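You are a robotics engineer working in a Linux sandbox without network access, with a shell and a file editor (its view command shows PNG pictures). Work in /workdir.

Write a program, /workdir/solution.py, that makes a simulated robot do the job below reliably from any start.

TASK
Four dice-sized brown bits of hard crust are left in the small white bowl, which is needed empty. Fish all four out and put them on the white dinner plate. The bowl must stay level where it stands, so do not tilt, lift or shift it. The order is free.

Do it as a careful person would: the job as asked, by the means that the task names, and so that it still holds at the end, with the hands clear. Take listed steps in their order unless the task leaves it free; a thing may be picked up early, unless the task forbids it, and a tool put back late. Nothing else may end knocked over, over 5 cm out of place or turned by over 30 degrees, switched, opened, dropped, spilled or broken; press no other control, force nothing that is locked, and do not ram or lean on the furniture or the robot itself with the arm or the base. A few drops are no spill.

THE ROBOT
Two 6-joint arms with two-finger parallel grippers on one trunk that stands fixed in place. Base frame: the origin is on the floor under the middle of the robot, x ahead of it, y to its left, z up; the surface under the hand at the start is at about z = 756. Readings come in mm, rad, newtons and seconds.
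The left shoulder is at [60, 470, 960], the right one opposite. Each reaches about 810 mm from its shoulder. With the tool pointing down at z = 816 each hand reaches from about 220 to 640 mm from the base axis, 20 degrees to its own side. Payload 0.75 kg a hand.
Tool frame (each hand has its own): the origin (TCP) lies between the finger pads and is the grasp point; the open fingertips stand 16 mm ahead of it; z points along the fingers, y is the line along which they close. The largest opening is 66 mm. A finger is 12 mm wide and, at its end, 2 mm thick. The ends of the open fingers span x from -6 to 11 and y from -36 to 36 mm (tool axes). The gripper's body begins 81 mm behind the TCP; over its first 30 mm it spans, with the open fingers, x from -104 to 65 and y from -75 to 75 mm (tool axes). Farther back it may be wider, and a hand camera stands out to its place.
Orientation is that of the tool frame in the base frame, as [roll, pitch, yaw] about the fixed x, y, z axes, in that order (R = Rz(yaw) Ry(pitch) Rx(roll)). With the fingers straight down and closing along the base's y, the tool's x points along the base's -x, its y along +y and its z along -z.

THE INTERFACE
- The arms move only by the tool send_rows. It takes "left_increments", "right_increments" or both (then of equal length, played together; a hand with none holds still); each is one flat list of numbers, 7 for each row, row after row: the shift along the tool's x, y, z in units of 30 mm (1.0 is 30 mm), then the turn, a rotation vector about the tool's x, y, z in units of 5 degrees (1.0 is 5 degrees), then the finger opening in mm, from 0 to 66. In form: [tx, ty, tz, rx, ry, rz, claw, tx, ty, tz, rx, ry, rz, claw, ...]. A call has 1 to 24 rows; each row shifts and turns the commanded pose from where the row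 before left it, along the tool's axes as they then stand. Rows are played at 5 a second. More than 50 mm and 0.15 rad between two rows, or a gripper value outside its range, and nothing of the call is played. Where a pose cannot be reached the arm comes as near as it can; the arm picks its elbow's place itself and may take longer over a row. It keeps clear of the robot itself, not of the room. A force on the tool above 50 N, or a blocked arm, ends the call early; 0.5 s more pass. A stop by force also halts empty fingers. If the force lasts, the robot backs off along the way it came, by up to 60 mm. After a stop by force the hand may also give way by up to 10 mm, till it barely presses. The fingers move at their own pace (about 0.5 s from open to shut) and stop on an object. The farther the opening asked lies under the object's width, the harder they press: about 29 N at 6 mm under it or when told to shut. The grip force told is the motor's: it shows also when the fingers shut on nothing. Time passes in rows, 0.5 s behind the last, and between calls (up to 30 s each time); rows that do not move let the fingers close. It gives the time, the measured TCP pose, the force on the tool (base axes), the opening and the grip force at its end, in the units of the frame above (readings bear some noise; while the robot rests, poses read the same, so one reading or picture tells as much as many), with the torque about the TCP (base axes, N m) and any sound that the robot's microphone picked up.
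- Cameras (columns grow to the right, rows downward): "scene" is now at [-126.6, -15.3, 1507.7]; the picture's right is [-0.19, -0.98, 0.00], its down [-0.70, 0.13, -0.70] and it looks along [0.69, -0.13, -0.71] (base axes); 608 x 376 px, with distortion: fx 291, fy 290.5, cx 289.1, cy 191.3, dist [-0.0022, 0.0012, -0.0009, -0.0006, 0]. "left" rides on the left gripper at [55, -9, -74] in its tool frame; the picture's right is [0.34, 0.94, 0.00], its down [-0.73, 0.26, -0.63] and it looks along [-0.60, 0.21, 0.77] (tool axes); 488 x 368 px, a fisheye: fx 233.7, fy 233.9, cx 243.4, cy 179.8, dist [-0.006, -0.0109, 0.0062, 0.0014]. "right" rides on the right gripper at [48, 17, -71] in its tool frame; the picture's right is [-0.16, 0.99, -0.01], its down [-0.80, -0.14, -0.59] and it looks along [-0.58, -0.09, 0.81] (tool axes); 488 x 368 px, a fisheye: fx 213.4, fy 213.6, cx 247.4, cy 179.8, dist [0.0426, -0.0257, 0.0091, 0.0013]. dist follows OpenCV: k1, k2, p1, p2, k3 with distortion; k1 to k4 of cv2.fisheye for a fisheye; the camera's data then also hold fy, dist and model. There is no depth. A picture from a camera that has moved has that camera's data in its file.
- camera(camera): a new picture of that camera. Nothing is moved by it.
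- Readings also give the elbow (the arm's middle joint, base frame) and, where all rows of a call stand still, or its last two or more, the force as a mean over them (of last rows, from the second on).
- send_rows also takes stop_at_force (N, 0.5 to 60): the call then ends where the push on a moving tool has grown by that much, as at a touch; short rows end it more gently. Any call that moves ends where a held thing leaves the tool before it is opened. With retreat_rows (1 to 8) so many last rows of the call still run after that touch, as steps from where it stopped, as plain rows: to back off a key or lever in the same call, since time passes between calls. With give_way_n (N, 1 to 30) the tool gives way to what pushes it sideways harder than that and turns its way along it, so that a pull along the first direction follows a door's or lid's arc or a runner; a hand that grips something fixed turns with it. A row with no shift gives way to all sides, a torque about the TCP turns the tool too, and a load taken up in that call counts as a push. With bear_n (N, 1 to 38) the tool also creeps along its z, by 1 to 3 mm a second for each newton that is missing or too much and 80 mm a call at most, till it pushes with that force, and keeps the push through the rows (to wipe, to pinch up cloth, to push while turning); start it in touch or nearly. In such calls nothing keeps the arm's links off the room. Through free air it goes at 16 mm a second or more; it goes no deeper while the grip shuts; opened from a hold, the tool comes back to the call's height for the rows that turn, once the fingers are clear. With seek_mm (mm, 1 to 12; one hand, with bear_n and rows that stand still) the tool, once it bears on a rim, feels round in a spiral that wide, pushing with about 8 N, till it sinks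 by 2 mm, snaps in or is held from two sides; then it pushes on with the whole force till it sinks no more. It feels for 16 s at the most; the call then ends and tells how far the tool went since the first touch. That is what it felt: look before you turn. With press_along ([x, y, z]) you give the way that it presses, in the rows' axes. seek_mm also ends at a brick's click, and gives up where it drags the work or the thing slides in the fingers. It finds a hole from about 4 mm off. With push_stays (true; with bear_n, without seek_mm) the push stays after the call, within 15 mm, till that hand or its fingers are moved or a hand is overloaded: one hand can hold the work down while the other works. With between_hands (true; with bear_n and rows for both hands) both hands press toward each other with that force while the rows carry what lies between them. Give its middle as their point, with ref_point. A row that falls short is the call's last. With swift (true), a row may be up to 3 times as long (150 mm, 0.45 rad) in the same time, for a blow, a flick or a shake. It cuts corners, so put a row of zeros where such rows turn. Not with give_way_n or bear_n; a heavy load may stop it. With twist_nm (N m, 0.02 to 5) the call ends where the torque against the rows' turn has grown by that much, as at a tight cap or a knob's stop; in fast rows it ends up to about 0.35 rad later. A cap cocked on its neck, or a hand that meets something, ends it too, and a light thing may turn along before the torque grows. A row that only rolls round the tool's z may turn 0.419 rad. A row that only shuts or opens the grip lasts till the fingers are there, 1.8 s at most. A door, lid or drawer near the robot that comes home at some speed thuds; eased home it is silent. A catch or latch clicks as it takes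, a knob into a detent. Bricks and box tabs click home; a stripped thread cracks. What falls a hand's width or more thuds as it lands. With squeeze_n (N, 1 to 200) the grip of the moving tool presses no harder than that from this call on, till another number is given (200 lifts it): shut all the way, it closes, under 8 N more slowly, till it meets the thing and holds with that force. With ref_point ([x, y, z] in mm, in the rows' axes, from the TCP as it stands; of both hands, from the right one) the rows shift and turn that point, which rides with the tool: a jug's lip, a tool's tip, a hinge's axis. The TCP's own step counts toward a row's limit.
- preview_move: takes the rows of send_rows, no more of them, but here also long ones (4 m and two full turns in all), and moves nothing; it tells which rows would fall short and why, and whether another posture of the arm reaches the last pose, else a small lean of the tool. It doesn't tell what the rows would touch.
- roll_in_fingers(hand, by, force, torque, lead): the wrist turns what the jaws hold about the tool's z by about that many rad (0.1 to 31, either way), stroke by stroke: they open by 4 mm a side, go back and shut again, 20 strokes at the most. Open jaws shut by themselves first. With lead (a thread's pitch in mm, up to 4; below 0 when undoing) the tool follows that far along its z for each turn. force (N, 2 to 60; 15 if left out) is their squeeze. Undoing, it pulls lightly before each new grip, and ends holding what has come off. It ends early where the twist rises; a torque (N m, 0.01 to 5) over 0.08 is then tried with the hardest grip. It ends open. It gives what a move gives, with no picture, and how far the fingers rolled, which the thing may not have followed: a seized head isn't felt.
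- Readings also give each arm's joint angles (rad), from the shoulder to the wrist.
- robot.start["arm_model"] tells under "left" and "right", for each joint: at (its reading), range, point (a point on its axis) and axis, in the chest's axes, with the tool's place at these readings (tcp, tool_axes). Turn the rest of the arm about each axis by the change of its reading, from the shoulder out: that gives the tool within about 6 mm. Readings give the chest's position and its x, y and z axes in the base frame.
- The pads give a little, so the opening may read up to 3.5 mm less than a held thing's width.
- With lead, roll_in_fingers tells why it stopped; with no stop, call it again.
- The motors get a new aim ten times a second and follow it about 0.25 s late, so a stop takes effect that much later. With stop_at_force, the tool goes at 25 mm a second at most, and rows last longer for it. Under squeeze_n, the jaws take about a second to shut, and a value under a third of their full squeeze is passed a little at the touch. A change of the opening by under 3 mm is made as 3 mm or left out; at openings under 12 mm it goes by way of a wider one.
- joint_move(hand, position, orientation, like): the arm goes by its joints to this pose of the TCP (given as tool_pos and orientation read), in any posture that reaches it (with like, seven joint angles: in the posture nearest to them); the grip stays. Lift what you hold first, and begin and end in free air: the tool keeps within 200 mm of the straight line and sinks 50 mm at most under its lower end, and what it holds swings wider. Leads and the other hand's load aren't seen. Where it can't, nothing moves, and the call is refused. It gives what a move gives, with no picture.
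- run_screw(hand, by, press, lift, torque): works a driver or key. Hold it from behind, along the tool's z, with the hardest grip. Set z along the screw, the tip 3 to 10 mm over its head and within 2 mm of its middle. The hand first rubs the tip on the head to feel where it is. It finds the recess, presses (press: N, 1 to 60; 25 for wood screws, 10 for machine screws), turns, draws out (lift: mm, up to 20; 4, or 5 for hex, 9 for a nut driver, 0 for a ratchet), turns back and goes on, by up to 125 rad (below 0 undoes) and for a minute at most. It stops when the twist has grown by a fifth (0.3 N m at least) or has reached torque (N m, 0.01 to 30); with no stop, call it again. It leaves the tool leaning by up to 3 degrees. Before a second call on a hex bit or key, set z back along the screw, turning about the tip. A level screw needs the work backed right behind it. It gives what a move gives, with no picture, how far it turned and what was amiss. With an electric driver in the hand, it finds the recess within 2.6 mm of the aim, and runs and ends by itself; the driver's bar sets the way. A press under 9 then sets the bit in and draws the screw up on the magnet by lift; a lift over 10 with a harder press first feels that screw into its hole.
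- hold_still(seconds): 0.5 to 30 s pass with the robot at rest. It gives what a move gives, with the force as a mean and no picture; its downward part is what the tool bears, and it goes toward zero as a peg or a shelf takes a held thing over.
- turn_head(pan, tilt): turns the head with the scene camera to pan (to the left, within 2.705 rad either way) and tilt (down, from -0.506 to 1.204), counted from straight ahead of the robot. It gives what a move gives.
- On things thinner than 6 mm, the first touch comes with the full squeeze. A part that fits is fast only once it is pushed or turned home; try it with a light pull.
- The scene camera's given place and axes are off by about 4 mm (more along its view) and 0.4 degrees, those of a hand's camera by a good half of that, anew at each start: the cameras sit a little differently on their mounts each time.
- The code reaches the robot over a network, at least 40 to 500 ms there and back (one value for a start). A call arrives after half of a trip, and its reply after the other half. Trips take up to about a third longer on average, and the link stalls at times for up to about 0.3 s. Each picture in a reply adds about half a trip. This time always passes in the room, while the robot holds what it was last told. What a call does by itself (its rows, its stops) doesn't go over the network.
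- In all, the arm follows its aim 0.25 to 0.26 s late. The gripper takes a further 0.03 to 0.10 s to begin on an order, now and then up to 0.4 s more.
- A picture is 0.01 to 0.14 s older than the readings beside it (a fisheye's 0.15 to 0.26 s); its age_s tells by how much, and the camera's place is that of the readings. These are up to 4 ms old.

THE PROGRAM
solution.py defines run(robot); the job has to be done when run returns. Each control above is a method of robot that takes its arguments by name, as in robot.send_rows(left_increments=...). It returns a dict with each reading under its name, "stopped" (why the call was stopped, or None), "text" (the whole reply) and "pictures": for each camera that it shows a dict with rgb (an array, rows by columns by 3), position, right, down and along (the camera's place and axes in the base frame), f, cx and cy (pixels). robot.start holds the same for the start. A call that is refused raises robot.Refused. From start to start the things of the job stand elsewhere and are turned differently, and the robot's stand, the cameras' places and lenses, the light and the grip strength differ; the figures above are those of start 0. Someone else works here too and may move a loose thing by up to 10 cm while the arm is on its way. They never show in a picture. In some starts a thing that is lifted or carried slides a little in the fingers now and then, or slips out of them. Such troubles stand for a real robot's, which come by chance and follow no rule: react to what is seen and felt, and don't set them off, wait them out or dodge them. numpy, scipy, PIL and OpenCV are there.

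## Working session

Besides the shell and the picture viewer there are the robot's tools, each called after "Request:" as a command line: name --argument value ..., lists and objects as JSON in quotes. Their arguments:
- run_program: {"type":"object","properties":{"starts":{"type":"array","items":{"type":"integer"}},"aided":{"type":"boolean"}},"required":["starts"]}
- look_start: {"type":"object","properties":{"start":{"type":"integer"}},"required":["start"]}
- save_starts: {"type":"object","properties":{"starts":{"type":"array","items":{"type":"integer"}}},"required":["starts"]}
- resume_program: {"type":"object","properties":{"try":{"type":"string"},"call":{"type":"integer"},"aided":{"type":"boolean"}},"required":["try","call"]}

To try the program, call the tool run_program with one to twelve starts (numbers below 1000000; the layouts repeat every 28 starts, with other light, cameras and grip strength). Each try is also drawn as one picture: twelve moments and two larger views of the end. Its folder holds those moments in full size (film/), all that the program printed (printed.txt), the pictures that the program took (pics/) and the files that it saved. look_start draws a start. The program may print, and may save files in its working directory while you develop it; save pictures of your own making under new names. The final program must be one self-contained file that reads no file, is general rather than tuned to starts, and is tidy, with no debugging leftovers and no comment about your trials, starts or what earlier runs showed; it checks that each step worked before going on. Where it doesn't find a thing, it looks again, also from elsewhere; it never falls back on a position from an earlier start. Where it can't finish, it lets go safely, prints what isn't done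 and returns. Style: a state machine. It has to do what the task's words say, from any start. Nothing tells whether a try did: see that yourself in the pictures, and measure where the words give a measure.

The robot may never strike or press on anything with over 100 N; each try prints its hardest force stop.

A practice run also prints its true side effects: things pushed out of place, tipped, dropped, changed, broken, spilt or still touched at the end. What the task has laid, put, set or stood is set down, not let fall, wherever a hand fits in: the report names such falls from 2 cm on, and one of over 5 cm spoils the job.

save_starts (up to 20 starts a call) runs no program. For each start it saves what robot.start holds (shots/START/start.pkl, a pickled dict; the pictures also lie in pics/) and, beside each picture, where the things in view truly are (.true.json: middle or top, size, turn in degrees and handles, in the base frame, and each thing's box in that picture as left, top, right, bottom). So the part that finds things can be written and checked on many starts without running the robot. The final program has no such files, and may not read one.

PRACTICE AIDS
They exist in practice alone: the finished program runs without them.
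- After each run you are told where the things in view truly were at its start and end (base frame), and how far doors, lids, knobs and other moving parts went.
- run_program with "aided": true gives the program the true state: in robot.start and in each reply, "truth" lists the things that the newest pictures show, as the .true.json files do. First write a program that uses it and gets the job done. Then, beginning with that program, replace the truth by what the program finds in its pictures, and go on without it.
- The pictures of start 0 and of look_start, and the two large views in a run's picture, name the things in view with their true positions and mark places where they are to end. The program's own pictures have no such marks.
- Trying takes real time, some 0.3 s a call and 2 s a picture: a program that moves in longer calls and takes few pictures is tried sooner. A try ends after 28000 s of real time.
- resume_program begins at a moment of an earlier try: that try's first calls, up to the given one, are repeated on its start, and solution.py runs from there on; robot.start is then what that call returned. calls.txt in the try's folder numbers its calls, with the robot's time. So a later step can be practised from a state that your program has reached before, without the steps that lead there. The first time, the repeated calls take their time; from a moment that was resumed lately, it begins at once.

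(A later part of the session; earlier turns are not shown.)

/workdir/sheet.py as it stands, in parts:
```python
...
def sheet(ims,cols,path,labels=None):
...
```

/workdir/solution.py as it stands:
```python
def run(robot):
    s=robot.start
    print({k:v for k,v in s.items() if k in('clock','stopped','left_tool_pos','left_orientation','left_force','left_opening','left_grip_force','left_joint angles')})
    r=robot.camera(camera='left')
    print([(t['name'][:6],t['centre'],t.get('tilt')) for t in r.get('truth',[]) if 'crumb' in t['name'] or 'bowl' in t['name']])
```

Request:
resume_program --try "053_start48" --call 292 --aided true

```text
start 48: the program ran to its end; ended at 358 s after 1 calls; force stops 1, the hardest at 50 N; side effects: crust crumb is still touched; picture: runs/055_start48/film.png
truly, at the start (base frame, mm): crumb of crust middle [391.0, 171.0, 774.0], turned 114.0 degrees; dinner plate middle [616.0, 233.0, 778.0], turned -75.0 degrees; crumb of crust middle [394.0, 209.0, 774.0], turned 68.0 degrees; crumb of crust middle [348.0, 166.0, 774.0], turned 60.0 degrees; crumb of crust middle [342.0, 214.0, 774.0], turned 135.0 degrees; small bowl middle [372.0, 187.0, 794.0], turned 75.0 degrees; crumpled paper middle [346.0, 470.0, 789.0], turned 113.0 degrees; blank coaster middle [386.0, 357.0, 769.0], turned 102.0 degrees; eraser middle [473.0, 454.0, 777.0], turned -47.0 degrees; badge press lever middle [643.0, 56.0, 883.0], turned to -0.0 degrees (shut 0.0, open 21.0); badge blank middle [588.0, -67.0, 771.0], turned -88.0 degrees; crumpled paper middle [343.0, 592.0, 789.0], turned 92.0 degrees; whiteboard eraser middle [454.0, 556.0, 781.0], turned -98.0 degrees; nail polish cap middle [603.0, -149.0, 823.0], turned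 -88.0 degrees; nail polish bottle middle [603.0, -149.0, 789.0], turned -88.0 degrees; glue stick cap middle [616.0, 501.0, 843.0], turned -88.0 degrees
truly, at the end (base frame, mm): dinner plate middle [616.0, 233.0, 778.0], turned -75.0 degrees; crumb of crust middle [347.0, 211.0, 775.0], turned 127.0 degrees; small bowl middle [371.0, 190.0, 794.0], turned 74.0 degrees; blank coaster middle [386.0, 357.0, 769.0], turned 102.0 degrees; crumpled paper middle [346.0, 470.0, 789.0], turned 113.0 degrees; eraser middle [473.0, 454.0, 777.0], turned -47.0 degrees; desk top drawer middle [534.0, 364.0, 595.0], slid to 27.1 (shut 0.0, open 447.0); badge press lever middle [643.0, 56.0, 883.0], turned to -0.0 degrees (shut 0.0, open 21.0); whiteboard eraser middle [454.0, 556.0, 781.0], turned -98.0 degrees; badge blank middle [588.0, -67.0, 771.0], turned -88.0 degrees; badge press middle [686.0, 57.0, 836.0], turned -88.0 degrees; crumpled paper middle [343.0, 592.0, 789.0], turned 92.0 degrees; tape roll middle [534.0, 559.0, 774.0], turned -88.0 degrees; glue stick cap middle [616.0, 501.0, 843.0], turned -88.0 degrees; gold bangle middle [699.0, 404.0, 770.0], turned -88.0 degrees; heat press start button middle [774.0, 232.0, 783.0], slid to -0.0 (shut 0.0, open 2.0)
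truly, parts that move: badge press lever turns from 0 (shut) to 21 (open) degrees: -0 at the start, -0 to -0 on the way, -0 at the end; label maker delete button slides from 0 (shut) to 2 (open) mm: -0 at the start, -0 to -0 on the way, -0 at the end; desk top drawer slides from 0 (shut) to 447 (open) mm: 27.1 at the start, 27.1 to 27.1 on the way, 27.1 at the end; heat press start button slides from 0 (shut) to 2 (open) mm: -0 at the start, -0 to -0 on the way, -0 at the end; heat press platen turns from 0 (shut) to 80 (open) degrees: -0 at the start, -0 to -0 on the way, -0 at the end
{'stopped': 'stopped in row 1 (left hand): the force on the tool passed its limit at 50 N (the readings are from after the stop); the commanded pose is now the measured one', 'clock': 357.6, 'left_tool_pos': [354.6, 213.7, 790.2], 'left_orientation': [3.103, -0.34, 2.201], 'left_force': [-7.8, 8.2, 0.2], 'left_opening': 8.1, 'left_grip_force': 16.8, 'left_joint angles': [0.764, 0.621, 0.0, 1.639, -0.103, 1.213, -0.131]}
[('crumb ', [621.0, 258.0, 776.0], 0), ('crumb ', [587.0, 252.0, 776.0], 0), ('crumb ', [596.0, 214.0, 776.0], 0), ('crumb ', [347.0, 211.0, 775.0], 11), ('small ', [371.0, 190.0, 794.0], 0)]
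```

Request:
resume_program --try "053_start48" --call 291 --aided true

```text
start 48: the program ran to its end; ended at 357 s after 1 calls; force stops 0; side effects: crust crumb is still touched; picture: runs/056_start48/film.png
truly, at the start (base frame, mm): crumb of crust middle [391.0, 171.0, 774.0], turned 114.0 degrees; dinner plate middle [616.0, 233.0, 778.0], turned -75.0 degrees; crumb of crust middle [394.0, 209.0, 774.0], turned 68.0 degrees; crumb of crust middle [348.0, 166.0, 774.0], turned 60.0 degrees; crumb of crust middle [342.0, 214.0, 774.0], turned 135.0 degrees; small bowl middle [372.0, 187.0, 794.0], turned 75.0 degrees; crumpled paper middle [346.0, 470.0, 789.0], turned 113.0 degrees; blank coaster middle [386.0, 357.0, 769.0], turned 102.0 degrees; eraser middle [473.0, 454.0, 777.0], turned -47.0 degrees; badge press lever middle [643.0, 56.0, 883.0], turned to -0.0 degrees (shut 0.0, open 21.0); badge blank middle [588.0, -67.0, 771.0], turned -88.0 degrees; crumpled paper middle [343.0, 592.0, 789.0], turned 92.0 degrees; whiteboard eraser middle [454.0, 556.0, 781.0], turned -98.0 degrees; nail polish cap middle [603.0, -149.0, 823.0], turned -88.0 degrees; nail polish bottle middle [603.0, -149.0, 789.0], turned -88.0 degrees; glue stick cap middle [616.0, 501.0, 843.0], turned -88.0 degrees
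truly, at the end (base frame, mm): dinner plate middle [616.0, 233.0, 778.0], turned -75.0 degrees; crumb of crust middle [348.0, 212.0, 774.0], turned 130.0 degrees; small bowl middle [371.0, 190.0, 794.0], turned 74.0 degrees; blank coaster middle [386.0, 357.0, 769.0], turned 102.0 degrees; crumpled paper middle [346.0, 470.0, 789.0], turned 113.0 degrees; eraser middle [473.0, 454.0, 777.0], turned -47.0 degrees; desk top drawer middle [534.0, 364.0, 595.0], slid to 27.1 (shut 0.0, open 447.0); badge press lever middle [643.0, 56.0, 883.0], turned to -0.0 degrees (shut 0.0, open 21.0); whiteboard eraser middle [454.0, 556.0, 781.0], turned -98.0 degrees; badge blank middle [588.0, -67.0, 771.0], turned -88.0 degrees; badge press middle [686.0, 57.0, 836.0], turned -88.0 degrees; crumpled paper middle [343.0, 592.0, 789.0], turned 92.0 degrees; tape roll middle [534.0, 559.0, 774.0], turned -88.0 degrees; glue stick cap middle [616.0, 501.0, 843.0], turned -88.0 degrees; gold bangle middle [699.0, 404.0, 770.0], turned -88.0 degrees; desk second drawer middle [523.0, 363.0, 434.0], slid to 37.9 (shut 0.0, open 447.0)
truly, parts that move: badge press lever turns from 0 (shut) to 21 (open) degrees: -0 at the start, -0 to -0 on the way, -0 at the end; label maker delete button slides from 0 (shut) to 2 (open) mm: -0 at the start, -0 to -0 on the way, -0 at the end; desk top drawer slides from 0 (shut) to 447 (open) mm: 27.1 at the start, 27.1 to 27.1 on the way, 27.1 at the end; heat press start button slides from 0 (shut) to 2 (open) mm: -0 at the start, -0 to -0 on the way, -0 at the end; heat press platen turns from 0 (shut) to 80 (open) degrees: -0 at the start, -0 to -0 on the way, -0 at the end; desk second drawer slides from 0 (shut) to 447 (open) mm: 37.9 at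 the start, 37.9 to 37.9 on the way, 37.9 at the end
{'stopped': None, 'clock': 356.2, 'left_tool_pos': [354.9, 213.9, 787.4], 'left_orientation': [3.103, -0.342, 2.197], 'left_force': [-4.3, 4.1, 5.6], 'left_opening': 11.1, 'left_grip_force': 4.3, 'left_joint angles': [0.764, 0.628, 0.0, 1.639, -0.105, 1.206, -0.134]}
[('crumb ', [621.0, 258.0, 776.0], 0), ('crumb ', [587.0, 252.0, 776.0], 0), ('crumb ', [596.0, 214.0, 776.0], 0), ('crumb ', [348.0, 212.0, 774.0], 1), ('small ', [371.0, 190.0, 794.0], 0)]
```

```bash
cd /workdir && cat src/*.py > solution.py && cmp solution.py runs/053_start48/solution.py && echo same
```

```text
same
```

Request:
run_program --starts '[49,50,51,52,53,54,55,56,57,58]'

```text
start 49: the program ran to its end; ended at 456 s after 306 calls; force stops 0; side effects: none; picture: runs/057_start49/film.png
truly, at the start (base frame, mm): crumb of crust middle [371.0, 79.0, 764.0], turned 27.0 degrees; dinner plate middle [595.0, 236.0, 769.0], turned -9.0 degrees; crumb of crust middle [372.0, 125.0, 764.0], turned -94.0 degrees; crumb of crust middle [335.0, 66.0, 764.0], turned -28.0 degrees; crumb of crust middle [320.0, 107.0, 764.0], turned -175.0 degrees; small bowl middle [346.0, 95.0, 785.0], turned 93.0 degrees; nail polish cap middle [554.0, -153.0, 813.0], turned -89.0 degrees; nail polish bottle middle [554.0, -153.0, 779.0], turned -89.0 degrees; glue stick cap middle [553.0, 513.0, 833.0], turned -84.0 degrees; badge press lever middle [618.0, 47.0, 873.0], turned to -0.0 degrees (shut 0.0, open 21.0); eraser middle [399.0, 443.0, 762.0], turned -4.0 degrees; badge blank middle [591.0, -81.0, 761.0], turned -79.0 degrees; blank coaster middle [379.0, 324.0, 759.0], turned 115.0 degrees; glue stick middle [553.0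, 513.0, 794.0], turned -84.0 degrees; top coat cap middle [616.0, -194.0, 813.0], turned -84.0 degrees; whiteboard eraser middle [388.0, 556.0, 771.0], turned -94.0 degrees
truly, at the end (base frame, mm): crumb of crust middle [608.0, 219.0, 767.0], turned 46.0 degrees; dinner plate middle [595.0, 236.0, 769.0], turned -9.0 degrees; crumb of crust middle [570.0, 246.0, 767.0], turned -113.0 degrees; crumb of crust middle [574.0, 216.0, 766.0], turned -5.0 degrees; crumb of crust middle [612.0, 252.0, 766.0], turned -144.0 degrees; small bowl middle [346.0, 94.0, 785.0], turned 94.0 degrees; badge press lever middle [618.0, 47.0, 873.0], turned to -0.0 degrees (shut 0.0, open 21.0); heat press start button middle [729.0, 254.0, 773.0], slid to -0.0 (shut 0.0, open 2.0); gold bangle middle [643.0, 422.0, 760.0], turned -84.0 degrees; badge press middle [661.0, 51.0, 826.0], turned -84.0 degrees; blank coaster middle [379.0, 324.0, 759.0], turned 115.0 degrees; glue stick cap middle [553.0, 513.0, 833.0], turned -84.0 degrees; heat press platen middle [829.0, 310.0, 815.0], turned to -0.0 degrees (shut 0.0, open 80.0); glue stick middle [553.0, 513.0, 794.0], turned -84.0 degrees; heat press middle [827.0, 310.0, 786.0], turned -84.0 degrees; eraser middle [399.0, 443.0, 762.0], turned -4.0 degrees
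truly, parts that move: badge press lever turns from 0 (shut) to 21 (open) degrees: -0 at the start, -0 to -0 on the way, -0 at the end; label maker z key slides from 0 (shut) to 2 (open) mm: -0 at the start, -0 to -0 on the way, -0 at the end; label maker x key slides from 0 (shut) to 2 (open) mm: -0 at the start, -0 to -0 on the way, -0 at the end; label maker c key slides from 0 (shut) to 2 (open) mm: -0 at the start, -0 to -0 on the way, -0 at the end; label maker v key slides from 0 (shut) to 2 (open) mm: -0 at the start, -0 to -0 on the way, -0 at the end; label maker b key slides from 0 (shut) to 2 (open) mm: -0 at the start, -0 to -0 on the way, -0 at the end; label maker n key slides from 0 (shut) to 2 (open) mm: -0 at the start, -0 to -0 on the way, -0 at the end; desk top drawer slides from 0 (shut) to 447 (open) mm: 67.3 at the start, 67.3 to 67.3 on the way, 67.3 at the end

start 50: the program ran to its end; ended at 443 s after 390 calls; force stops 0; side effects: none; picture: runs/057_start50/film.png
truly, at the start (base frame, mm): crumb of crust middle [388.0, 31.0, 759.0], turned -139.0 degrees; dinner plate middle [574.0, 168.0, 764.0], turned 2.0 degrees; crumb of crust middle [360.0, 62.0, 759.0], turned 102.0 degrees; crumb of crust middle [340.0, 14.0, 759.0], turned 33.0 degrees; crumb of crust middle [326.0, 45.0, 760.0], turned 96.0 degrees; small bowl middle [357.0, 41.0, 781.0], turned 118.0 degrees; badge press lever middle [601.0, 0.0, 869.0], turned to -0.0 degrees (shut 0.0, open 21.0); badge blank middle [522.0, -124.0, 756.0], turned -74.0 degrees; nail polish cap middle [518.0, -219.0, 808.0], turned -61.0 degrees; nail polish bottle middle [518.0, -219.0, 775.0], turned -61.0 degrees; gel polish cap middle [580.0, -201.0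, 808.0], turned -80.0 degrees; gel polish bottle middle [580.0, -201.0, 775.0], turned -80.0 degrees; blank coaster middle [412.0, 290.0, 755.0], turned 46.0 degrees; badge blank middle [627.0, -126.0, 756.0], turned -132.0 degrees; badge press middle [644.0, 1.0, 822.0], turned -89.0 degrees; top coat cap middle [617.0, -251.0, 808.0], turned -131.0 degrees
truly, at the end (base frame, mm): crumb of crust middle [592.0, 155.0, 762.0], turned 130.0 degrees; dinner plate middle [574.0, 168.0, 764.0], turned 2.0 degrees; crumb of crust middle [596.0, 187.0, 762.0], turned 119.0 degrees; crumb of crust middle [550.0, 190.0, 762.0], turned 83.0 degrees; crumb of crust middle [589.0, 189.0, 766.0], turned 120.0 degrees; small bowl middle [345.0, 54.0, 781.0], turned 117.0 degrees; badge press lever middle [601.0, 0.0, 869.0], turned to -0.0 degrees (shut 0.0, open 21.0); heat press start button middle [729.0, 198.0, 769.0], slid to -0.0 (shut 0.0, open 2.0); badge press middle [644.0, 1.0, 822.0], turned -89.0 degrees; blank coaster middle [412.0, 290.0, 755.0], turned 46.0 degrees; gold bangle middle [656.0, 371.0, 756.0], turned -89.0 degrees; silver ring middle [758.0, 43.0, 755.0], turned -89.0 degrees; glue stick cap middle [574.0, 470.0, 828.0], turned -89.0 degrees; heat press platen middle [832.0, 245.0, 811.0], turned to -0.0 degrees (shut 0.0, open 80.0); glue stick middle [574.0, 470.0, 789.0], turned -89.0 degrees; heat press middle [830.0, 245.0, 782.0], turned -89.0 degrees
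truly, parts that move: badge press lever turns from 0 (shut) to 21 (open) degrees: -0 at the start, -0 to -0 on the way, -0 at the end; label maker delete button slides from 0 (shut) to 2 (open) mm: -0 at the start, -0 to -0 on the way, -0 at the end; desk top drawer slides from 0 (shut) to 447 (open) mm: 0 at the start, 0 to 0 on the way, 0 at the end; heat press platen turns from 0 (shut) to 80 (open) degrees: -0 at the start, -0 to -0 on the way, -0 at the end; heat press start button slides from 0 (shut) to 2 (open) mm: -0 at the start, -0 to -0 on the way, -0 at the end; label maker v key slides from 0 (shut) to 2 (open) mm: -0 at the start, -0 to -0 on the way, -0 at the end; jewelry cleaner lid turns from 0 (shut) to 105 (open) degrees: -0 at the start, -0 to -0 on the way, -0 at the end; label maker z key slides from 0 (shut) to 2 (open) mm: -0 at the start, -0 to -0 on the way, -0 at the end
SET_DOWN was interrupted: stopped in row 2 (left hand): the held thing left the tool; the commanded pose is now the measured one
ALIGN was interrupted: out of reach

start 51: the program ran to its end; ended at 312 s after 231 calls; force stops 0; side effects: none; picture: runs/057_start51/film.png
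truly, at the start (base frame, mm): crumb of crust middle [368.0, 139.0, 761.0], turned -103.0 degrees; dinner plate middle [585.0, 142.0, 765.0], turned 85.0 degrees; crumb of crust middle [355.0, 169.0, 762.0], turned -161.0 degrees; crumb of crust middle [330.0, 139.0, 762.0], turned 96.0 degrees; crumb of crust middle [317.0, 172.0, 762.0], turned 46.0 degrees; small bowl middle [345.0, 150.0, 785.0], turned 103.0 degrees; crumpled paper middle [341.0, 461.0, 776.0], turned 113.0 degrees; eraser middle [396.0, 395.0, 759.0], turned -71.0 degrees; whiteboard eraser middle [449.0, 490.0, 768.0], turned -70.0 degrees; crumpled paper middle [345.0, 551.0, 776.0], turned 88.0 degrees; blank coaster middle [446.0, 279.0, 756.0], turned 138.0 degrees; glue stick cap middle [611.0, 441.0, 830.0], turned -92.0 degrees; tape roll middle [533.0, 504.0, 761.0], turned -92.0 degrees; glue stick middle [611.0, 441.0, 791.0], turned -92.0 degrees; badge press lever middle [611.0, -29.0, 870.0], turned to -0.0 degrees (shut 0.0, open 21.0); badge blank middle [527.0, -118.0, 758.0], turned -29.0 degrees
truly, at the end (base frame, mm): crumb of crust middle [601.0, 128.0, 763.0], turned -36.0 degrees; dinner plate middle [585.0, 142.0, 765.0], turned 85.0 degrees; crumb of crust middle [598.0, 164.0, 763.0], turned -142.0 degrees; crumb of crust middle [559.0, 155.0, 764.0], turned 153.0 degrees; crumb of crust middle [567.0, 118.0, 764.0], turned 151.0 degrees; small bowl middle [345.0, 156.0, 785.0], turned 103.0 degrees; badge press lever middle [611.0, -29.0, 870.0], turned to -0.0 degrees (shut 0.0, open 21.0); blank coaster middle [446.0, 279.0, 756.0], turned 138.0 degrees; heat press start button middle [749.0, 161.0, 770.0], slid to -0.0 (shut 0.0, open 2.0); badge press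 middle [654.0, -31.0, 823.0], turned -92.0 degrees; gold bangle middle [687.0, 338.0, 757.0], turned -92.0 degrees; glue stick cap middle [611.0, 441.0, 830.0], turned -92.0 degrees; silver ring middle [770.0, 5.0, 757.0], turned -92.0 degrees; heat press platen middle [856.0, 202.0, 812.0], turned to -0.0 degrees (shut 0.0, open 80.0); glue stick middle [611.0, 441.0, 791.0], turned -92.0 degrees; badge blank middle [527.0, -118.0, 758.0], turned -29.0 degrees
truly, parts that move: badge press lever turns from 0 (shut) to 21 (open) degrees: -0 at the start, -0 to -0 on the way, -0 at the end; desk top drawer slides from 0 (shut) to 447 (open) mm: 83.5 at the start, 83.5 to 83.5 on the way, 83.5 at the end; heat press start button slides from 0 (shut) to 2 (open) mm: -0 at the start, -0 to -0 on the way, -0 at the end; heat press platen turns from 0 (shut) to 80 (open) degrees: -0 at the start, -0 to -0 on the way, -0 at the end

start 52: the program ran to its end; ended at 385 s after 347 calls; force stops 0; side effects: crust crumb was pushed out of place; picture: runs/057_start52/film.png
truly, at the start (base frame, mm): crumb of crust middle [393.0, 82.0, 773.0], turned -35.0 degrees; dinner plate middle [618.0, 257.0, 777.0], turned -93.0 degrees; crumb of crust middle [372.0, 115.0, 773.0], turned 133.0 degrees; crumb of crust middle [350.0, 55.0, 773.0], turned 81.0 degrees; crumb of crust middle [340.0, 88.0, 773.0], turned -16.0 degrees; small bowl middle [358.0, 88.0, 796.0], turned 116.0 degrees; nail polish cap middle [501.0, -112.0, 821.0], turned -40.0 degrees; nail polish bottle middle [501.0, -112.0, 788.0], turned -40.0 degrees; badge blank middle [530.0, -43.0, 769.0], turned -72.0 degrees; badge press lever middle [597.0, 48.0, 882.0], turned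 to -0.0 degrees (shut 0.0, open 21.0); blank coaster middle [437.0, 356.0, 768.0], turned 116.0 degrees; top coat cap middle [525.0, -217.0, 821.0], turned -129.0 degrees; gel polish cap middle [583.0, -153.0, 821.0], turned -123.0 degrees; top coat bottle middle [525.0, -217.0, 788.0], turned -129.0 degrees; gel polish bottle middle [583.0, -153.0, 788.0], turned -123.0 degrees; eraser middle [424.0, 501.0, 775.0], turned -63.0 degrees
truly, at the end (base frame, mm): crumb of crust middle [603.0, 232.0, 775.0], turned 17.0 degrees; dinner plate middle [616.0, 259.0, 777.0], turned -93.0 degrees; crumb of crust middle [624.0, 275.0, 775.0], turned 164.0 degrees; crumb of crust middle [590.0, 272.0, 775.0], turned 109.0 degrees; small bowl middle [359.0, 93.0, 796.0], turned 116.0 degrees; crumb of crust middle [634.0, 238.0, 775.0], turned -76.0 degrees; badge press lever middle [597.0, 48.0, 882.0], turned to -0.0 degrees (shut 0.0, open 21.0); heat press start button middle [757.0, 235.0, 782.0], slid to -0.0 (shut 0.0, open 2.0); blank coaster middle [437.0, 356.0, 768.0], turned 116.0 degrees; gold bangle middle [699.0, 414.0, 769.0], turned -93.0 degrees; badge press middle [639.0, 57.0, 835.0], turned -77.0 degrees; glue stick cap middle [625.0, 519.0, 841.0], turned -93.0 degrees; silver ring middle [767.0, 125.0, 768.0], turned -139.0 degrees; glue stick middle [625.0, 519.0, 802.0], turned -93.0 degrees; heat press platen middle [864.0, 274.0, 824.0], turned to -0.0 degrees (shut 0.0, open 80.0); heat press middle [862.0, 274.0, 795.0], turned -93.0 degrees
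truly, parts that move: badge press lever turns from 0 (shut) to 21 (open) degrees: -0 at the start, -0 to -0 on the way, -0 at the end; label maker delete button slides from 0 (shut) to 2 (open) mm: -0 at the start, -0 to -0 on the way, -0 at the end; desk top drawer slides from 0 (shut) to 447 (open) mm: 0 at the start, 0 to 0 on the way, 0 at the end; heat press platen turns from 0 (shut) to 80 (open) degrees: -0 at the start, -0 to -0 on the way, -0 at the end; heat press start button slides from 0 (shut) to 2 (open) mm: -0 at the start, -0 to -0 on the way, -0 at the end; label maker b key slides from 0 (shut) to 2 (open) mm: -0 at the start, -0 to -0 on the way, -0 at the end; label maker v key slides from 0 (shut) to 2 (open) mm: -0 at the start, -0 to -0 on the way, -0 at the end

start 53: the program ran to its end; ended at 306 s after 243 calls; force stops 0; side effects: none; picture: runs/057_start53/film.png
truly, at the start (base frame, mm): crumb of crust middle [368.0, -175.0, 773.0], turned -79.0 degrees; dinner plate middle [576.0, -313.0, 776.0], turned 140.0 degrees; crumb of crust middle [392.0, -151.0, 772.0], turned 59.0 degrees; crumb of crust middle [340.0, -179.0, 773.0], turned 70.0 degrees; crumb of crust middle [369.0, -129.0, 773.0], turned -148.0 degrees; small bowl middle [368.0, -158.0, 796.0], turned 71.0 degrees; badge press lever middle [445.0, -447.0, 881.0], turned to -0.0 degrees (shut 0.0, open 21.0); eraser middle [548.0, 10.0, 770.0], turned -85.0 degrees; badge press middle [480.0, -471.0, 834.0], turned -125.0 degrees; crumpled paper middle [581.0, 95.0, 787.0], turned 67.0 degrees; nail polish cap middle [278.0, -545.0, 821.0], turned -136.0 degrees; blank coaster middle [537.0, -153.0, 767.0], turned 73.0 degrees; gel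 polish cap middle [309.0, -591.0, 821.0], turned -136.0 degrees; badge blank middle [322.0, -494.0, 769.0], turned -152.0 degrees; badge blank middle [389.0, -544.0, 769.0], turned -151.0 degrees; nail polish bottle middle [278.0, -545.0, 787.0], turned -136.0 degrees
truly, at the end (base frame, mm): crumb of crust middle [592.0, -289.0, 774.0], turned -51.0 degrees; dinner plate middle [576.0, -313.0, 776.0], turned 140.0 degrees; crumb of crust middle [581.0, -312.0, 774.0], turned -82.0 degrees; crumb of crust middle [557.0, -287.0, 774.0], turned 16.0 degrees; crumb of crust middle [606.0, -319.0, 774.0], turned -74.0 degrees; small bowl middle [368.0, -160.0, 796.0], turned 71.0 degrees; badge press lever middle [445.0, -447.0, 881.0], turned to -0.0 degrees (shut 0.0, open 21.0); heat press start button middle [674.0, -414.0, 781.0], slid to -0.0 (shut 0.0, open 2.0); badge press middle [480.0, -471.0, 834.0], turned -125.0 degrees; blank coaster middle [537.0, -153.0, 767.0], turned 73.0 degrees; gold bangle middle [751.0, -242.0, 769.0], turned -136.0 degrees; heat press platen middle [779.0, -457.0, 823.0], turned to -0.0 degrees (shut 0.0, open 80.0); glue stick cap middle [766.0, -115.0, 841.0], turned -136.0 degrees; silver ring middle [582.0, -541.0, 768.0], turned -136.0 degrees; heat press middle [778.0, -455.0, 794.0], turned -136.0 degrees; glue stick middle [766.0, -115.0, 802.0], turned -136.0 degrees
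truly, parts that move: badge press lever turns from 0 (shut) to 21 (open) degrees: -0 at the start, -0 to -0 on the way, -0 at the end; record player record player speed dial turns from 0 (shut) to 120 (open) degrees: 0 at the start, 0 to 0 on the way, 0 at the end; music keyboard top c key slides from 0 (shut) to 6 (open) mm: -0 at the start, -0 to -0 on the way, -0 at the end; music keyboard high b key slides from 0 (shut) to 6 (open) mm: -0 at the start, -0 to -0 on the way, -0 at the end; record player platter turns from 0 (shut) to 360 (open) degrees: 0 at the start, 0 to 0 on the way, 0 at the end; music keyboard high a key slides from 0 (shut) to 6 (open) mm: -0 at the start, -0 to -0 on the way, -0 at the end; music keyboard high a sharp key slides from 0 (shut) to 6 (open) mm: -0 at the start, -0 to -0 on the way, -0 at the end; desk top drawer slides from 0 (shut) to 447 (open) mm: 0 at the start, 0 to 0 on the way, 0 at the end

start 54: the program ran to its end; ended at 373 s after 281 calls; force stops 0; side effects: none; picture: runs/057_start54/film.png
truly, at the start (base frame, mm): crumb of crust middle [366.0, 131.0, 778.0], turned 159.0 degrees; dinner plate middle [616.0, 277.0, 782.0], turned 17.0 degrees; crumb of crust middle [357.0, 169.0, 778.0], turned -119.0 degrees; crumb of crust middle [311.0, 146.0, 778.0], turned 9.0 degrees; crumb of crust middle [329.0, 180.0, 778.0], turned 149.0 degrees; small bowl middle [342.0, 161.0, 801.0], turned 75.0 degrees; badge press lever middle [577.0, 50.0, 886.0], turned to -0.0 degrees (shut 0.0, open 21.0); nail polish cap middle [540.0, -138.0, 826.0], turned -26.0 degrees; blank coaster middle [360.0, 403.0, 772.0], turned 59.0 degrees; nail polish bottle middle [540.0, -138.0, 793.0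], turned -26.0 degrees; crumpled paper middle [294.0, 500.0, 792.0], turned 119.0 degrees; badge blank middle [584.0, -58.0, 774.0], turned -23.0 degrees; eraser middle [397.0, 487.0, 775.0], turned -54.0 degrees; badge press middle [619.0, 61.0, 839.0], turned -75.0 degrees; top coat cap middle [616.0, -166.0, 826.0], turned -86.0 degrees; gel polish cap middle [642.0, -114.0, 826.0], turned -86.0 degrees
truly, at the end (base frame, mm): crumb of crust middle [635.0, 277.0, 780.0], turned -173.0 degrees; dinner plate middle [616.0, 277.0, 782.0], turned 17.0 degrees; crumb of crust middle [610.0, 254.0, 780.0], turned -89.0 degrees; crumb of crust middle [584.0, 284.0, 780.0], turned 47.0 degrees; crumb of crust middle [613.0, 302.0, 780.0], turned -170.0 degrees; small bowl middle [338.0, 164.0, 801.0], turned 74.0 degrees; heat press start button middle [741.0, 280.0, 786.0], slid to -0.0 (shut 0.0, open 2.0); badge press lever middle [577.0, 50.0, 886.0], turned to -0.0 degrees (shut 0.0, open 21.0); gold bangle middle [660.0, 449.0, 774.0], turned -86.0 degrees; badge press middle [619.0, 61.0, 839.0], turned -75.0 degrees; glue stick cap middle [573.0, 543.0, 846.0], turned -86.0 degrees; heat press platen middle [842.0, 332.0, 828.0], turned to -0.0 degrees (shut 0.0, open 80.0); glue stick middle [573.0, 543.0, 807.0], turned -86.0 degrees; silver ring middle [779.0, 127.0, 773.0], turned -86.0 degrees; heat press middle [840.0, 332.0, 799.0], turned -86.0 degrees; blank coaster middle [360.0, 403.0, 772.0], turned 59.0 degrees
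truly, parts that move: badge press lever turns from 0 (shut) to 21 (open) degrees: -0 at the start, -0 to -0 on the way, -0 at the end; label maker v key slides from 0 (shut) to 2 (open) mm: -0 at the start, -0 to -0 on the way, -0 at the end; label maker c key slides from 0 (shut) to 2 (open) mm: -0 at the start, -0 to -0 on the way, -0 at the end; label maker b key slides from 0 (shut) to 2 (open) mm: -0 at the start, -0 to -0 on the way, -0 at the end; label maker x key slides from 0 (shut) to 2 (open) mm: -0 at the start, -0 to -0 on the way, -0 at the end; label maker n key slides from 0 (shut) to 2 (open) mm: -0 at the start, -0 to -0 on the way, -0 at the end; label maker delete button slides from 0 (shut) to 2 (open) mm: -0 at the start, -0 to -0 on the way, -0 at the end; desk top drawer slides from 0 (shut) to 447 (open) mm: 46.1 at the start, 46.1 to 46.1 on the way, 46.1 at the end

start 55: the program ran to its end; ended at 492 s after 390 calls; force stops 0; side effects: none; picture: runs/057_start55/film.png
truly, at the start (base frame, mm): crumb of crust middle [348.0, 110.0, 766.0], turned 78.0 degrees; dinner plate middle [548.0, 183.0, 770.0], turned 2.0 degrees; crumb of crust middle [317.0, 133.0, 766.0], turned 55.0 degrees; crumb of crust middle [309.0, 88.0, 766.0], turned 108.0 degrees; crumb of crust middle [280.0, 123.0, 767.0], turned 173.0 degrees; small bowl middle [310.0, 117.0, 789.0], turned 114.0 degrees; nail polish cap middle [477.0, -149.0, 815.0], turned -76.0 degrees; badge press lever middle [563.0, 2.0, 875.0], turned to -0.0 degrees (shut 0.0, open 21.0); nail polish bottle middle [477.0, -149.0, 781.0], turned -76.0 degrees; eraser middle [347.0, 417.0, 764.0], turned -85.0 degrees; blank coaster middle [379.0, 264.0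, 761.0], turned 68.0 degrees; crumpled paper middle [273.0, 487.0, 781.0], turned 131.0 degrees; gel polish cap middle [569.0, -188.0, 815.0], turned -89.0 degrees; glue stick cap middle [539.0, 472.0, 835.0], turned -89.0 degrees; badge blank middle [541.0, -130.0, 763.0], turned -127.0 degrees; top coat cap middle [540.0, -238.0, 815.0], turned -89.0 degrees
truly, at the end (base frame, mm): crumb of crust middle [571.0, 179.0, 768.0], turned 141.0 degrees; dinner plate middle [547.0, 183.0, 770.0], turned 2.0 degrees; crumb of crust middle [547.0, 162.0, 768.0], turned 86.0 degrees; crumb of crust middle [519.0, 185.0, 768.0], turned 111.0 degrees; crumb of crust middle [551.0, 207.0, 768.0], turned -167.0 degrees; small bowl middle [304.0, 114.0, 789.0], turned 113.0 degrees; badge press lever middle [563.0, 2.0, 875.0], turned to -0.0 degrees (shut 0.0, open 21.0); heat press start button middle [692.0, 199.0, 775.0], slid to -0.0 (shut 0.0, open 2.0); badge press middle [606.0, 3.0, 828.0], turned -89.0 degrees; blank coaster middle [379.0, 264.0, 761.0], turned 68.0 degrees; gold bangle middle [621.0, 373.0, 762.0], turned -89.0 degrees; silver ring middle [721.0, 45.0, 762.0], turned -89.0 degrees; heat press platen middle [796.0, 246.0, 817.0], turned to -0.0 degrees (shut 0.0, open 80.0); glue stick cap middle [539.0, 472.0, 835.0], turned -89.0 degrees; heat press middle [794.0, 246.0, 788.0], turned -89.0 degrees; glue stick middle [539.0, 472.0, 796.0], turned -89.0 degrees
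truly, parts that move: badge press lever turns from 0 (shut) to 21 (open) degrees: -0 at the start, -0 to -0 on the way, -0 at the end; label maker z key slides from 0 (shut) to 2 (open) mm: -0 at the start, -0 to -0 on the way, -0 at the end; label maker x key slides from 0 (shut) to 2 (open) mm: -0 at the start, -0 to -0 on the way, -0 at the end; label maker c key slides from 0 (shut) to 2 (open) mm: -0 at the start, -0 to -0 on the way, -0 at the end; label maker v key slides from 0 (shut) to 2 (open) mm: -0 at the start, -0 to -0 on the way, -0 at the end; label maker b key slides from 0 (shut) to 2 (open) mm: -0 at the start, -0 to -0 on the way, -0 at the end; label maker n key slides from 0 (shut) to 2 (open) mm: -0 at the start, -0 to -0 on the way, -0 at the end; heat press platen turns from 0 (shut) to 80 (open) degrees: -0 at the start, -0 to -0 on the way, -0 at the end

start 56: the program ran to its end; ended at 700 s after 491 calls; force stops 2, the hardest at 50 N; side effects: crust crumb was dropped, not set down; picture: runs/057_start56/film.png
truly, at the start (base frame, mm): crumb of crust middle [342.0, -6.0, 764.0], turned -128.0 degrees; dinner plate middle [557.0, 164.0, 768.0], turned 92.0 degrees; crumb of crust middle [345.0, 18.0, 765.0], turned 178.0 degrees; crumb of crust middle [301.0, -8.0, 764.0], turned -178.0 degrees; crumb of crust middle [305.0, 31.0, 764.0], turned -99.0 degrees; small bowl middle [323.0, 13.0, 787.0], turned 81.0 degrees; nail polish cap middle [476.0, -203.0, 813.0], turned -133.0 degrees; glue stick cap middle [552.0, 453.0, 833.0], turned -90.0 degrees; blank coaster middle [413.0, 299.0, 759.0], turned 113.0 degrees; badge press lever middle [571.0, -17.0, 873.0], turned to -0.0 degrees (shut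 0.0, open 21.0); nail polish bottle middle [476.0, -203.0, 779.0], turned -133.0 degrees; glue stick middle [552.0, 453.0, 794.0], turned -90.0 degrees; eraser middle [353.0, 422.0, 767.0], turned -60.0 degrees; badge blank middle [520.0, -137.0, 761.0], turned -16.0 degrees; gold bangle middle [633.0, 353.0, 761.0], turned -90.0 degrees; gel polish cap middle [585.0, -186.0, 813.0], turned -80.0 degrees
truly, at the end (base frame, mm): dinner plate middle [557.0, 164.0, 768.0], turned 92.0 degrees; crumb of crust middle [341.0, 50.0, 763.0], turned -170.0 degrees; small bowl middle [341.0, -4.0, 787.0], turned 87.0 degrees; nail polish cap middle [476.0, -203.0, 813.0], turned -133.0 degrees; badge press lever middle [571.0, -17.0, 873.0], turned to -0.0 degrees (shut 0.0, open 21.0); blank coaster middle [413.0, 299.0, 759.0], turned 113.0 degrees; nail polish bottle middle [476.0, -203.0, 779.0], turned -133.0 degrees; badge blank middle [520.0, -137.0, 761.0], turned -16.0 degrees; top coat cap middle [586.0, -264.0, 813.0], turned -53.0 degrees; gel polish cap middle [585.0, -186.0, 813.0], turned -80.0 degrees; top coat bottle middle [586.0, -264.0, 779.0], turned -53.0 degrees; label maker middle [591.0, -466.0, 773.0], turned -90.0 degrees; badge press middle [614.0, -17.0, 826.0], turned -90.0 degrees; eraser middle [353.0, 422.0, 767.0], turned -60.0 degrees; badge blank middle [597.0, -117.0, 761.0], turned -106.0 degrees; gel polish bottle middle [585.0, -186.0, 779.0], turned -80.0 degrees
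truly, parts that move: badge press lever turns from 0 (shut) to 21 (open) degrees: -0 at the start, -0 to -0 on the way, -0 at the end; heat press start button slides from 0 (shut) to 2 (open) mm: -0 at the start, -0 to -0 on the way, -0 at the end; heat press platen turns from 0 (shut) to 80 (open) degrees: -0 at the start, -0 to -0 on the way, -0 at the end; desk top drawer slides from 0 (shut) to 447 (open) mm: 0 at the start, 0 to 0 on the way, 0 at the end; label maker z key slides from 0 (shut) to 2 (open) mm: -0 at the start, -0 to -0 on the way, -0 at the end; label maker x key slides from 0 (shut) to 2 (open) mm: -0 at the start, -0 to -0 on the way, -0 at the end; label maker c key slides from 0 (shut) to 2 (open) mm: -0 at the start, -0 to -0 on the way, -0 at the end; label maker a key slides from 0 (shut) to 2 (open) mm: -0 at the start, -0 to -0 on the way, -0 at the end
CARRY was interrupted: stopped in row 6 (left hand): the held thing left the tool; the commanded pose is now the measured one
DESCEND was interrupted: stopped in row 7 (left hand): the force on the tool passed its limit at 50 N (the readings are from after the stop); the commanded pose is now the measured one
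DESCEND was interrupted: stopped in row 7 (left hand): the force on the tool passed its limit at 50 N (the readings are from after the stop); the commanded pose is now the measured one
Not done: 3 of the 4 bits were last seen on the plate, 1 in the bowl.

start 57: the program ran to its end; ended at 340 s after 309 calls; force stops 0; side effects: crust crumb was pushed out of place; picture: runs/057_start57/film.png
truly, at the start (base frame, mm): dinner plate middle [542.0, 774.0, 770.0], turned -150.0 degrees; crumb of crust middle [403.0, 622.0, 766.0], turned 53.0 degrees; crumb of crust middle [405.0, 571.0, 766.0], turned -85.0 degrees; small bowl middle [404.0, 589.0, 787.0], turned 145.0 degrees
truly, at the end (base frame, mm): crumb of crust middle [537.0, 752.0, 768.0], turned 152.0 degrees; dinner plate middle [542.0, 774.0, 770.0], turned -150.0 degrees; crumb of crust middle [548.0, 800.0, 768.0], turned -126.0 degrees; crumb of crust middle [517.0, 784.0, 768.0], turned -79.0 degrees; small bowl middle [397.0, 584.0, 787.0], turned 145.0 degrees; crumb of crust middle [569.0, 770.0, 767.0], turned -140.0 degrees; badge press lever middle [693.0, 653.0, 875.0], turned to -0.0 degrees (shut 0.0, open 21.0); heat press start button middle [657.0, 886.0, 775.0], slid to -0.0 (shut 0.0, open 2.0); blank coaster middle [364.0, 770.0, 761.0], turned 145.0 degrees; gold bangle middle [488.0, 968.0, 763.0], turned -47.0 degrees; badge press middle [725.0, 683.0, 828.0], turned -47.0 degrees; glue stick cap middle [361.0, 986.0, 835.0], turned -47.0 degrees; heat press platen middle [703.0, 990.0, 817.0], turned to -0.0 degrees (shut 0.0, open 80.0); glue stick middle [361.0, 986.0, 796.0], turned -47.0 degrees; silver ring middle [782.0, 790.0, 762.0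], turned -47.0 degrees; heat press middle [702.0, 988.0, 788.0], turned -47.0 degrees
truly, parts that move: badge press lever turns from 0 (shut) to 21 (open) degrees: -0 at the start, -0 to -0 on the way, -0 at the end; desk top drawer slides from 0 (shut) to 447 (open) mm: 46.2 at the start, 46.2 to 46.2 on the way, 46.2 at the end; heat press start button slides from 0 (shut) to 2 (open) mm: -0 at the start, -0 to -0 on the way, -0 at the end; heat press platen turns from 0 (shut) to 80 (open) degrees: -0 at the start, -0 to -0 on the way, -0 at the end; jewelry cleaner lid turns from 0 (shut) to 105 (open) degrees: -0 at the start, -0 to -0 on the way, -0 at the end
APPROACH was interrupted: out of reach

start 58: the program ran to its end; ended at 363 s after 382 calls; force stops 0; side effects: none; picture: runs/057_start58/film.png
truly, at the start (base frame, mm): crumb of crust middle [323.0, -163.0, 771.0], turned -130.0 degrees; dinner plate middle [482.0, -306.0, 775.0], turned 41.0 degrees; crumb of crust middle [341.0, -118.0, 771.0], turned -13.0 degrees; crumb of crust middle [288.0, -136.0, 770.0], turned -80.0 degrees; crumb of crust middle [315.0, -94.0, 771.0], turned 114.0 degrees; small bowl middle [320.0, -124.0, 791.0], turned 70.0 degrees; badge press lever middle [373.0, -442.0, 880.0], turned to -0.0 degrees (shut 0.0, open 21.0); badge press middle [402.0, -473.0, 833.0], turned -137.0 degrees; silver ring middle [509.0, -531.0, 766.0], turned -137.0 degrees; jewelry cleaner lid middle [542.0, -657.0, 857.0], turned to -0.0 degrees (shut 0.0, open 105.0); heat press start button middle [605.0, -407.0, 780.0], slid to -0.0 (shut 0.0, open 2.0); jewelry cleaner start button middle [467.0, -625.0, 804.0], slid to -0.0 (shut 0.0, open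 2.0); heat press platen middle [709.0, -453.0, 821.0], turned to -0.0 degrees (shut 0.0, open 80.0); jewelry cleaner middle [536.0, -649.0, 808.0], turned -142.0 degrees; badge blank middle [355.0, -570.0, 767.0], turned -162.0 degrees; blank coaster middle [467.0, -59.0, 766.0], turned 37.0 degrees
truly, at the end (base frame, mm): crumb of crust middle [504.0, -308.0, 773.0], turned -151.0 degrees; dinner plate middle [481.0, -306.0, 775.0], turned 41.0 degrees; crumb of crust middle [477.0, -282.0, 773.0], turned -40.0 degrees; crumb of crust middle [463.0, -311.0, 773.0], turned -160.0 degrees; crumb of crust middle [480.0, -337.0, 773.0], turned 102.0 degrees; small bowl middle [322.0, -100.0, 791.0], turned 67.0 degrees; badge press lever middle [373.0, -442.0, 880.0], turned to -0.0 degrees (shut 0.0, open 21.0); heat press start button middle [605.0, -407.0, 780.0], slid to -0.0 (shut 0.0, open 2.0); badge press middle [402.0, -473.0, 833.0], turned -137.0 degrees; gold bangle middle [688.0, -238.0, 767.0], turned -137.0 degrees; silver ring middle [509.0, -531.0, 766.0], turned -137.0 degrees; heat press platen middle [709.0, -453.0, 821.0], turned to -0.0 degrees (shut 0.0, open 80.0); blank coaster middle [467.0, -59.0, 766.0], turned 37.0 degrees; glue stick cap middle [707.0, -111.0, 839.0], turned -137.0 degrees; heat press middle [708.0, -452.0, 793.0], turned -137.0 degrees; glue stick middle [707.0, -111.0, 800.0], turned -137.0 degrees
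truly, parts that move: badge press lever turns from 0 (shut) to 21 (open) degrees: -0 at the start, -0 to -0 on the way, -0 at the end; jewelry cleaner lid turns from 0 (shut) to 105 (open) degrees: -0 at the start, -0 to -0 on the way, -0 at the end; heat press start button slides from 0 (shut) to 2 (open) mm: -0 at the start, -0 to -0 on the way, -0 at the end; jewelry cleaner start button slides from 0 (shut) to 2 (open) mm: -0 at the start, -0 to -0 on the way, -0 at the end; heat press platen turns from 0 (shut) to 80 (open) degrees: -0 at the start, -0 to -0 on the way, -0 at the end; record player record player speed dial turns from 0 (shut) to 120 (open) degrees: 0 at the start, 0 to 0 on the way, 0 at the end; music keyboard top c key slides from 0 (shut) to 6 (open) mm: -0 at the start, -0 to -0 on the way, -0 at the end; music keyboard high b key slides from 0 (shut) to 6 (open) mm: -0 at the start, -0 to -0 on the way, -0 at the end
```

```bash
cd /workdir && cat sheet.py; ls runs/057_start56/pics | grep png | tr '\n' ' '; cat runs/057_start56/pics/010_*.json | head -40
```

```text
import pickle,sys,numpy as np,cv2
def sheet(ims,cols,path,labels=None):
    h=max(i.shape[0] for i in ims); w=max(i.shape[1] for i in ims)
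    rows=(len(ims)+cols-1)//cols
    S=np.zeros((rows*h,cols*w,3),np.uint8)
    for k,i in enumerate(ims):
        i=np.ascontiguousarray(np.clip(i,0,255).astype(np.uint8))
        if i.ndim==2: i=np.dstack([i]*3)
        if labels: cv2.putText(i,str(labels[k]),(4,16),0,.55,(255,0,0),2)
        S[k//cols*h:k//cols*h+i.shape[0],k%cols*w:k%cols*w+i.shape[1]]=i
    cv2.imwrite(path,S[...,::-1])
if __name__=='__main__':
    L=pickle.load(open(sys.argv[1]+'/log.pkl','rb'))
    L=[l for l in L if l['pic'].get('model')=='fisheye']
    sheet([l['pic']['rgb'] for l in L],4,'/tmp/s.png',[l['tag'] for l in L])
    for l in L: print(l['tag'],[np.round(t['centre']).astype(int).tolist()[:2] for t in l['truth'] if 'crumb' in t['name']])
000_left.png 000_right.png 000_scene.png 001_scene.png 005_scene.png 010_scene.png 011_left.png 014_scene.png 015_left.png 017_scene.png 018_left.png 020_left.png 024_left.png 028_left.png 054_left.png 058_left.png 063_left.png 102_left.png 104_left.png 117_left.png 119_left.png 123_left.png 127_left.png 162_left.png 165_left.png 179_left.png 182_left.png 186_left.png 190_left.png 217_left.png 221_left.png 226_left.png 229_left.png 232_left.png 237_left.png 252_left.png 254_left.png 256_left.png 258_left.png 260_left.png 262_left.png 264_left.png 266_left.png 269_left.png 273_left.png 277_left.png 307_left.png 309_left.png 323_left.png 325_left.png 330_left.png 334_left.png 338_left.png 342_left.png 346_left.png 350_left.png 353_left.png 358_left.png 361_left.png 364_left.png 368_left.png 398_left.png 400_left.png 403_left.png 405_left.png 408_left.png 411_left.png 413_left.png 415_left.png 417_left.png 421_left.png 425_left.png 428_left.png 431_left.png 433_left.png 435_left.png 437_left.png 439_left.png 441_left.png 444_left.png 449_left.png 451_left.png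 453_left.png 457_left.png 459_left.png 461_left.png 463_left.png 465_left.png 470_left.png 472_left.png 474_left.png 477_left.png 479_left.png 485_left.png 487_left.png 489_left.png 492_left.png 494_left.png 496_left.png 498_left.png 502_left.png 506_left.png 509_left.png 511_left.png 514_left.png 517_left.png 519_left.png 524_left.png 526_left.png 528_left.png 532_left.png 534_left.png 538_left.png 541_left.png {"position": [-137.7, -12.1, 1491.7], "right": [-0.1724, -0.985, 0.0], "down": [-0.8291, 0.1451, -0.5399], "along": [0.5318, -0.0931, -0.8417], "f": 258.9, "cx": 299.2, "cy": 179.7, "fy": 259.1, "dist": [0.013, -0.0075, -0.0008, 0.0011, 0], "model": "radial", "age_s": 0.037}
```

View /workdir/runs/057_start56/film.png

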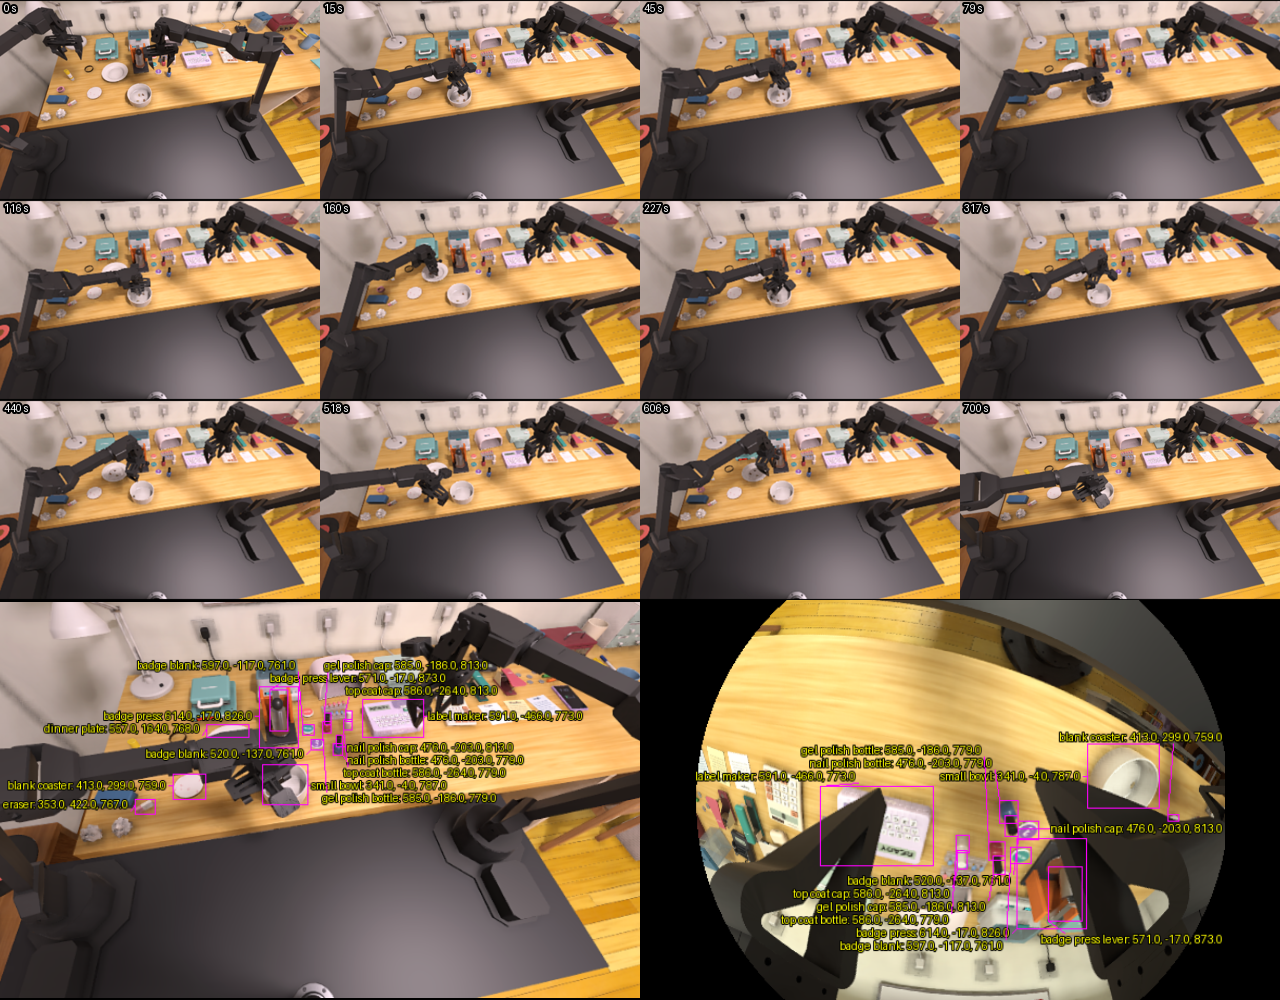

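```bash
cd /workdir && cat > ps.py <<'EOF'
import sys,glob,cv2
from sheet import sheet
run=sys.argv[1]; ims=[];lab=[]
for n in sys.argv[2:]:
    f=[f for f in glob.glob(f'runs/{run}/pics/{int(n):03d}_*.png')][0]
    im=cv2.imread(f)[...,::-1]; ims.append(cv2.resize(im,None,fx=.66,fy=.66,interpolation=cv2.INTER_AREA) if len(sys.argv)>8 else im); lab.append(n)
sheet(ims,4 if len(ims)>6 else 3,'/tmp/s.png',lab)
EOF
python ps.py 057_start56 182 190 217 221 226 229 232 237 269 330 334 338 342 346 350 353 358 361 364 368
```

```text
(no output)
```

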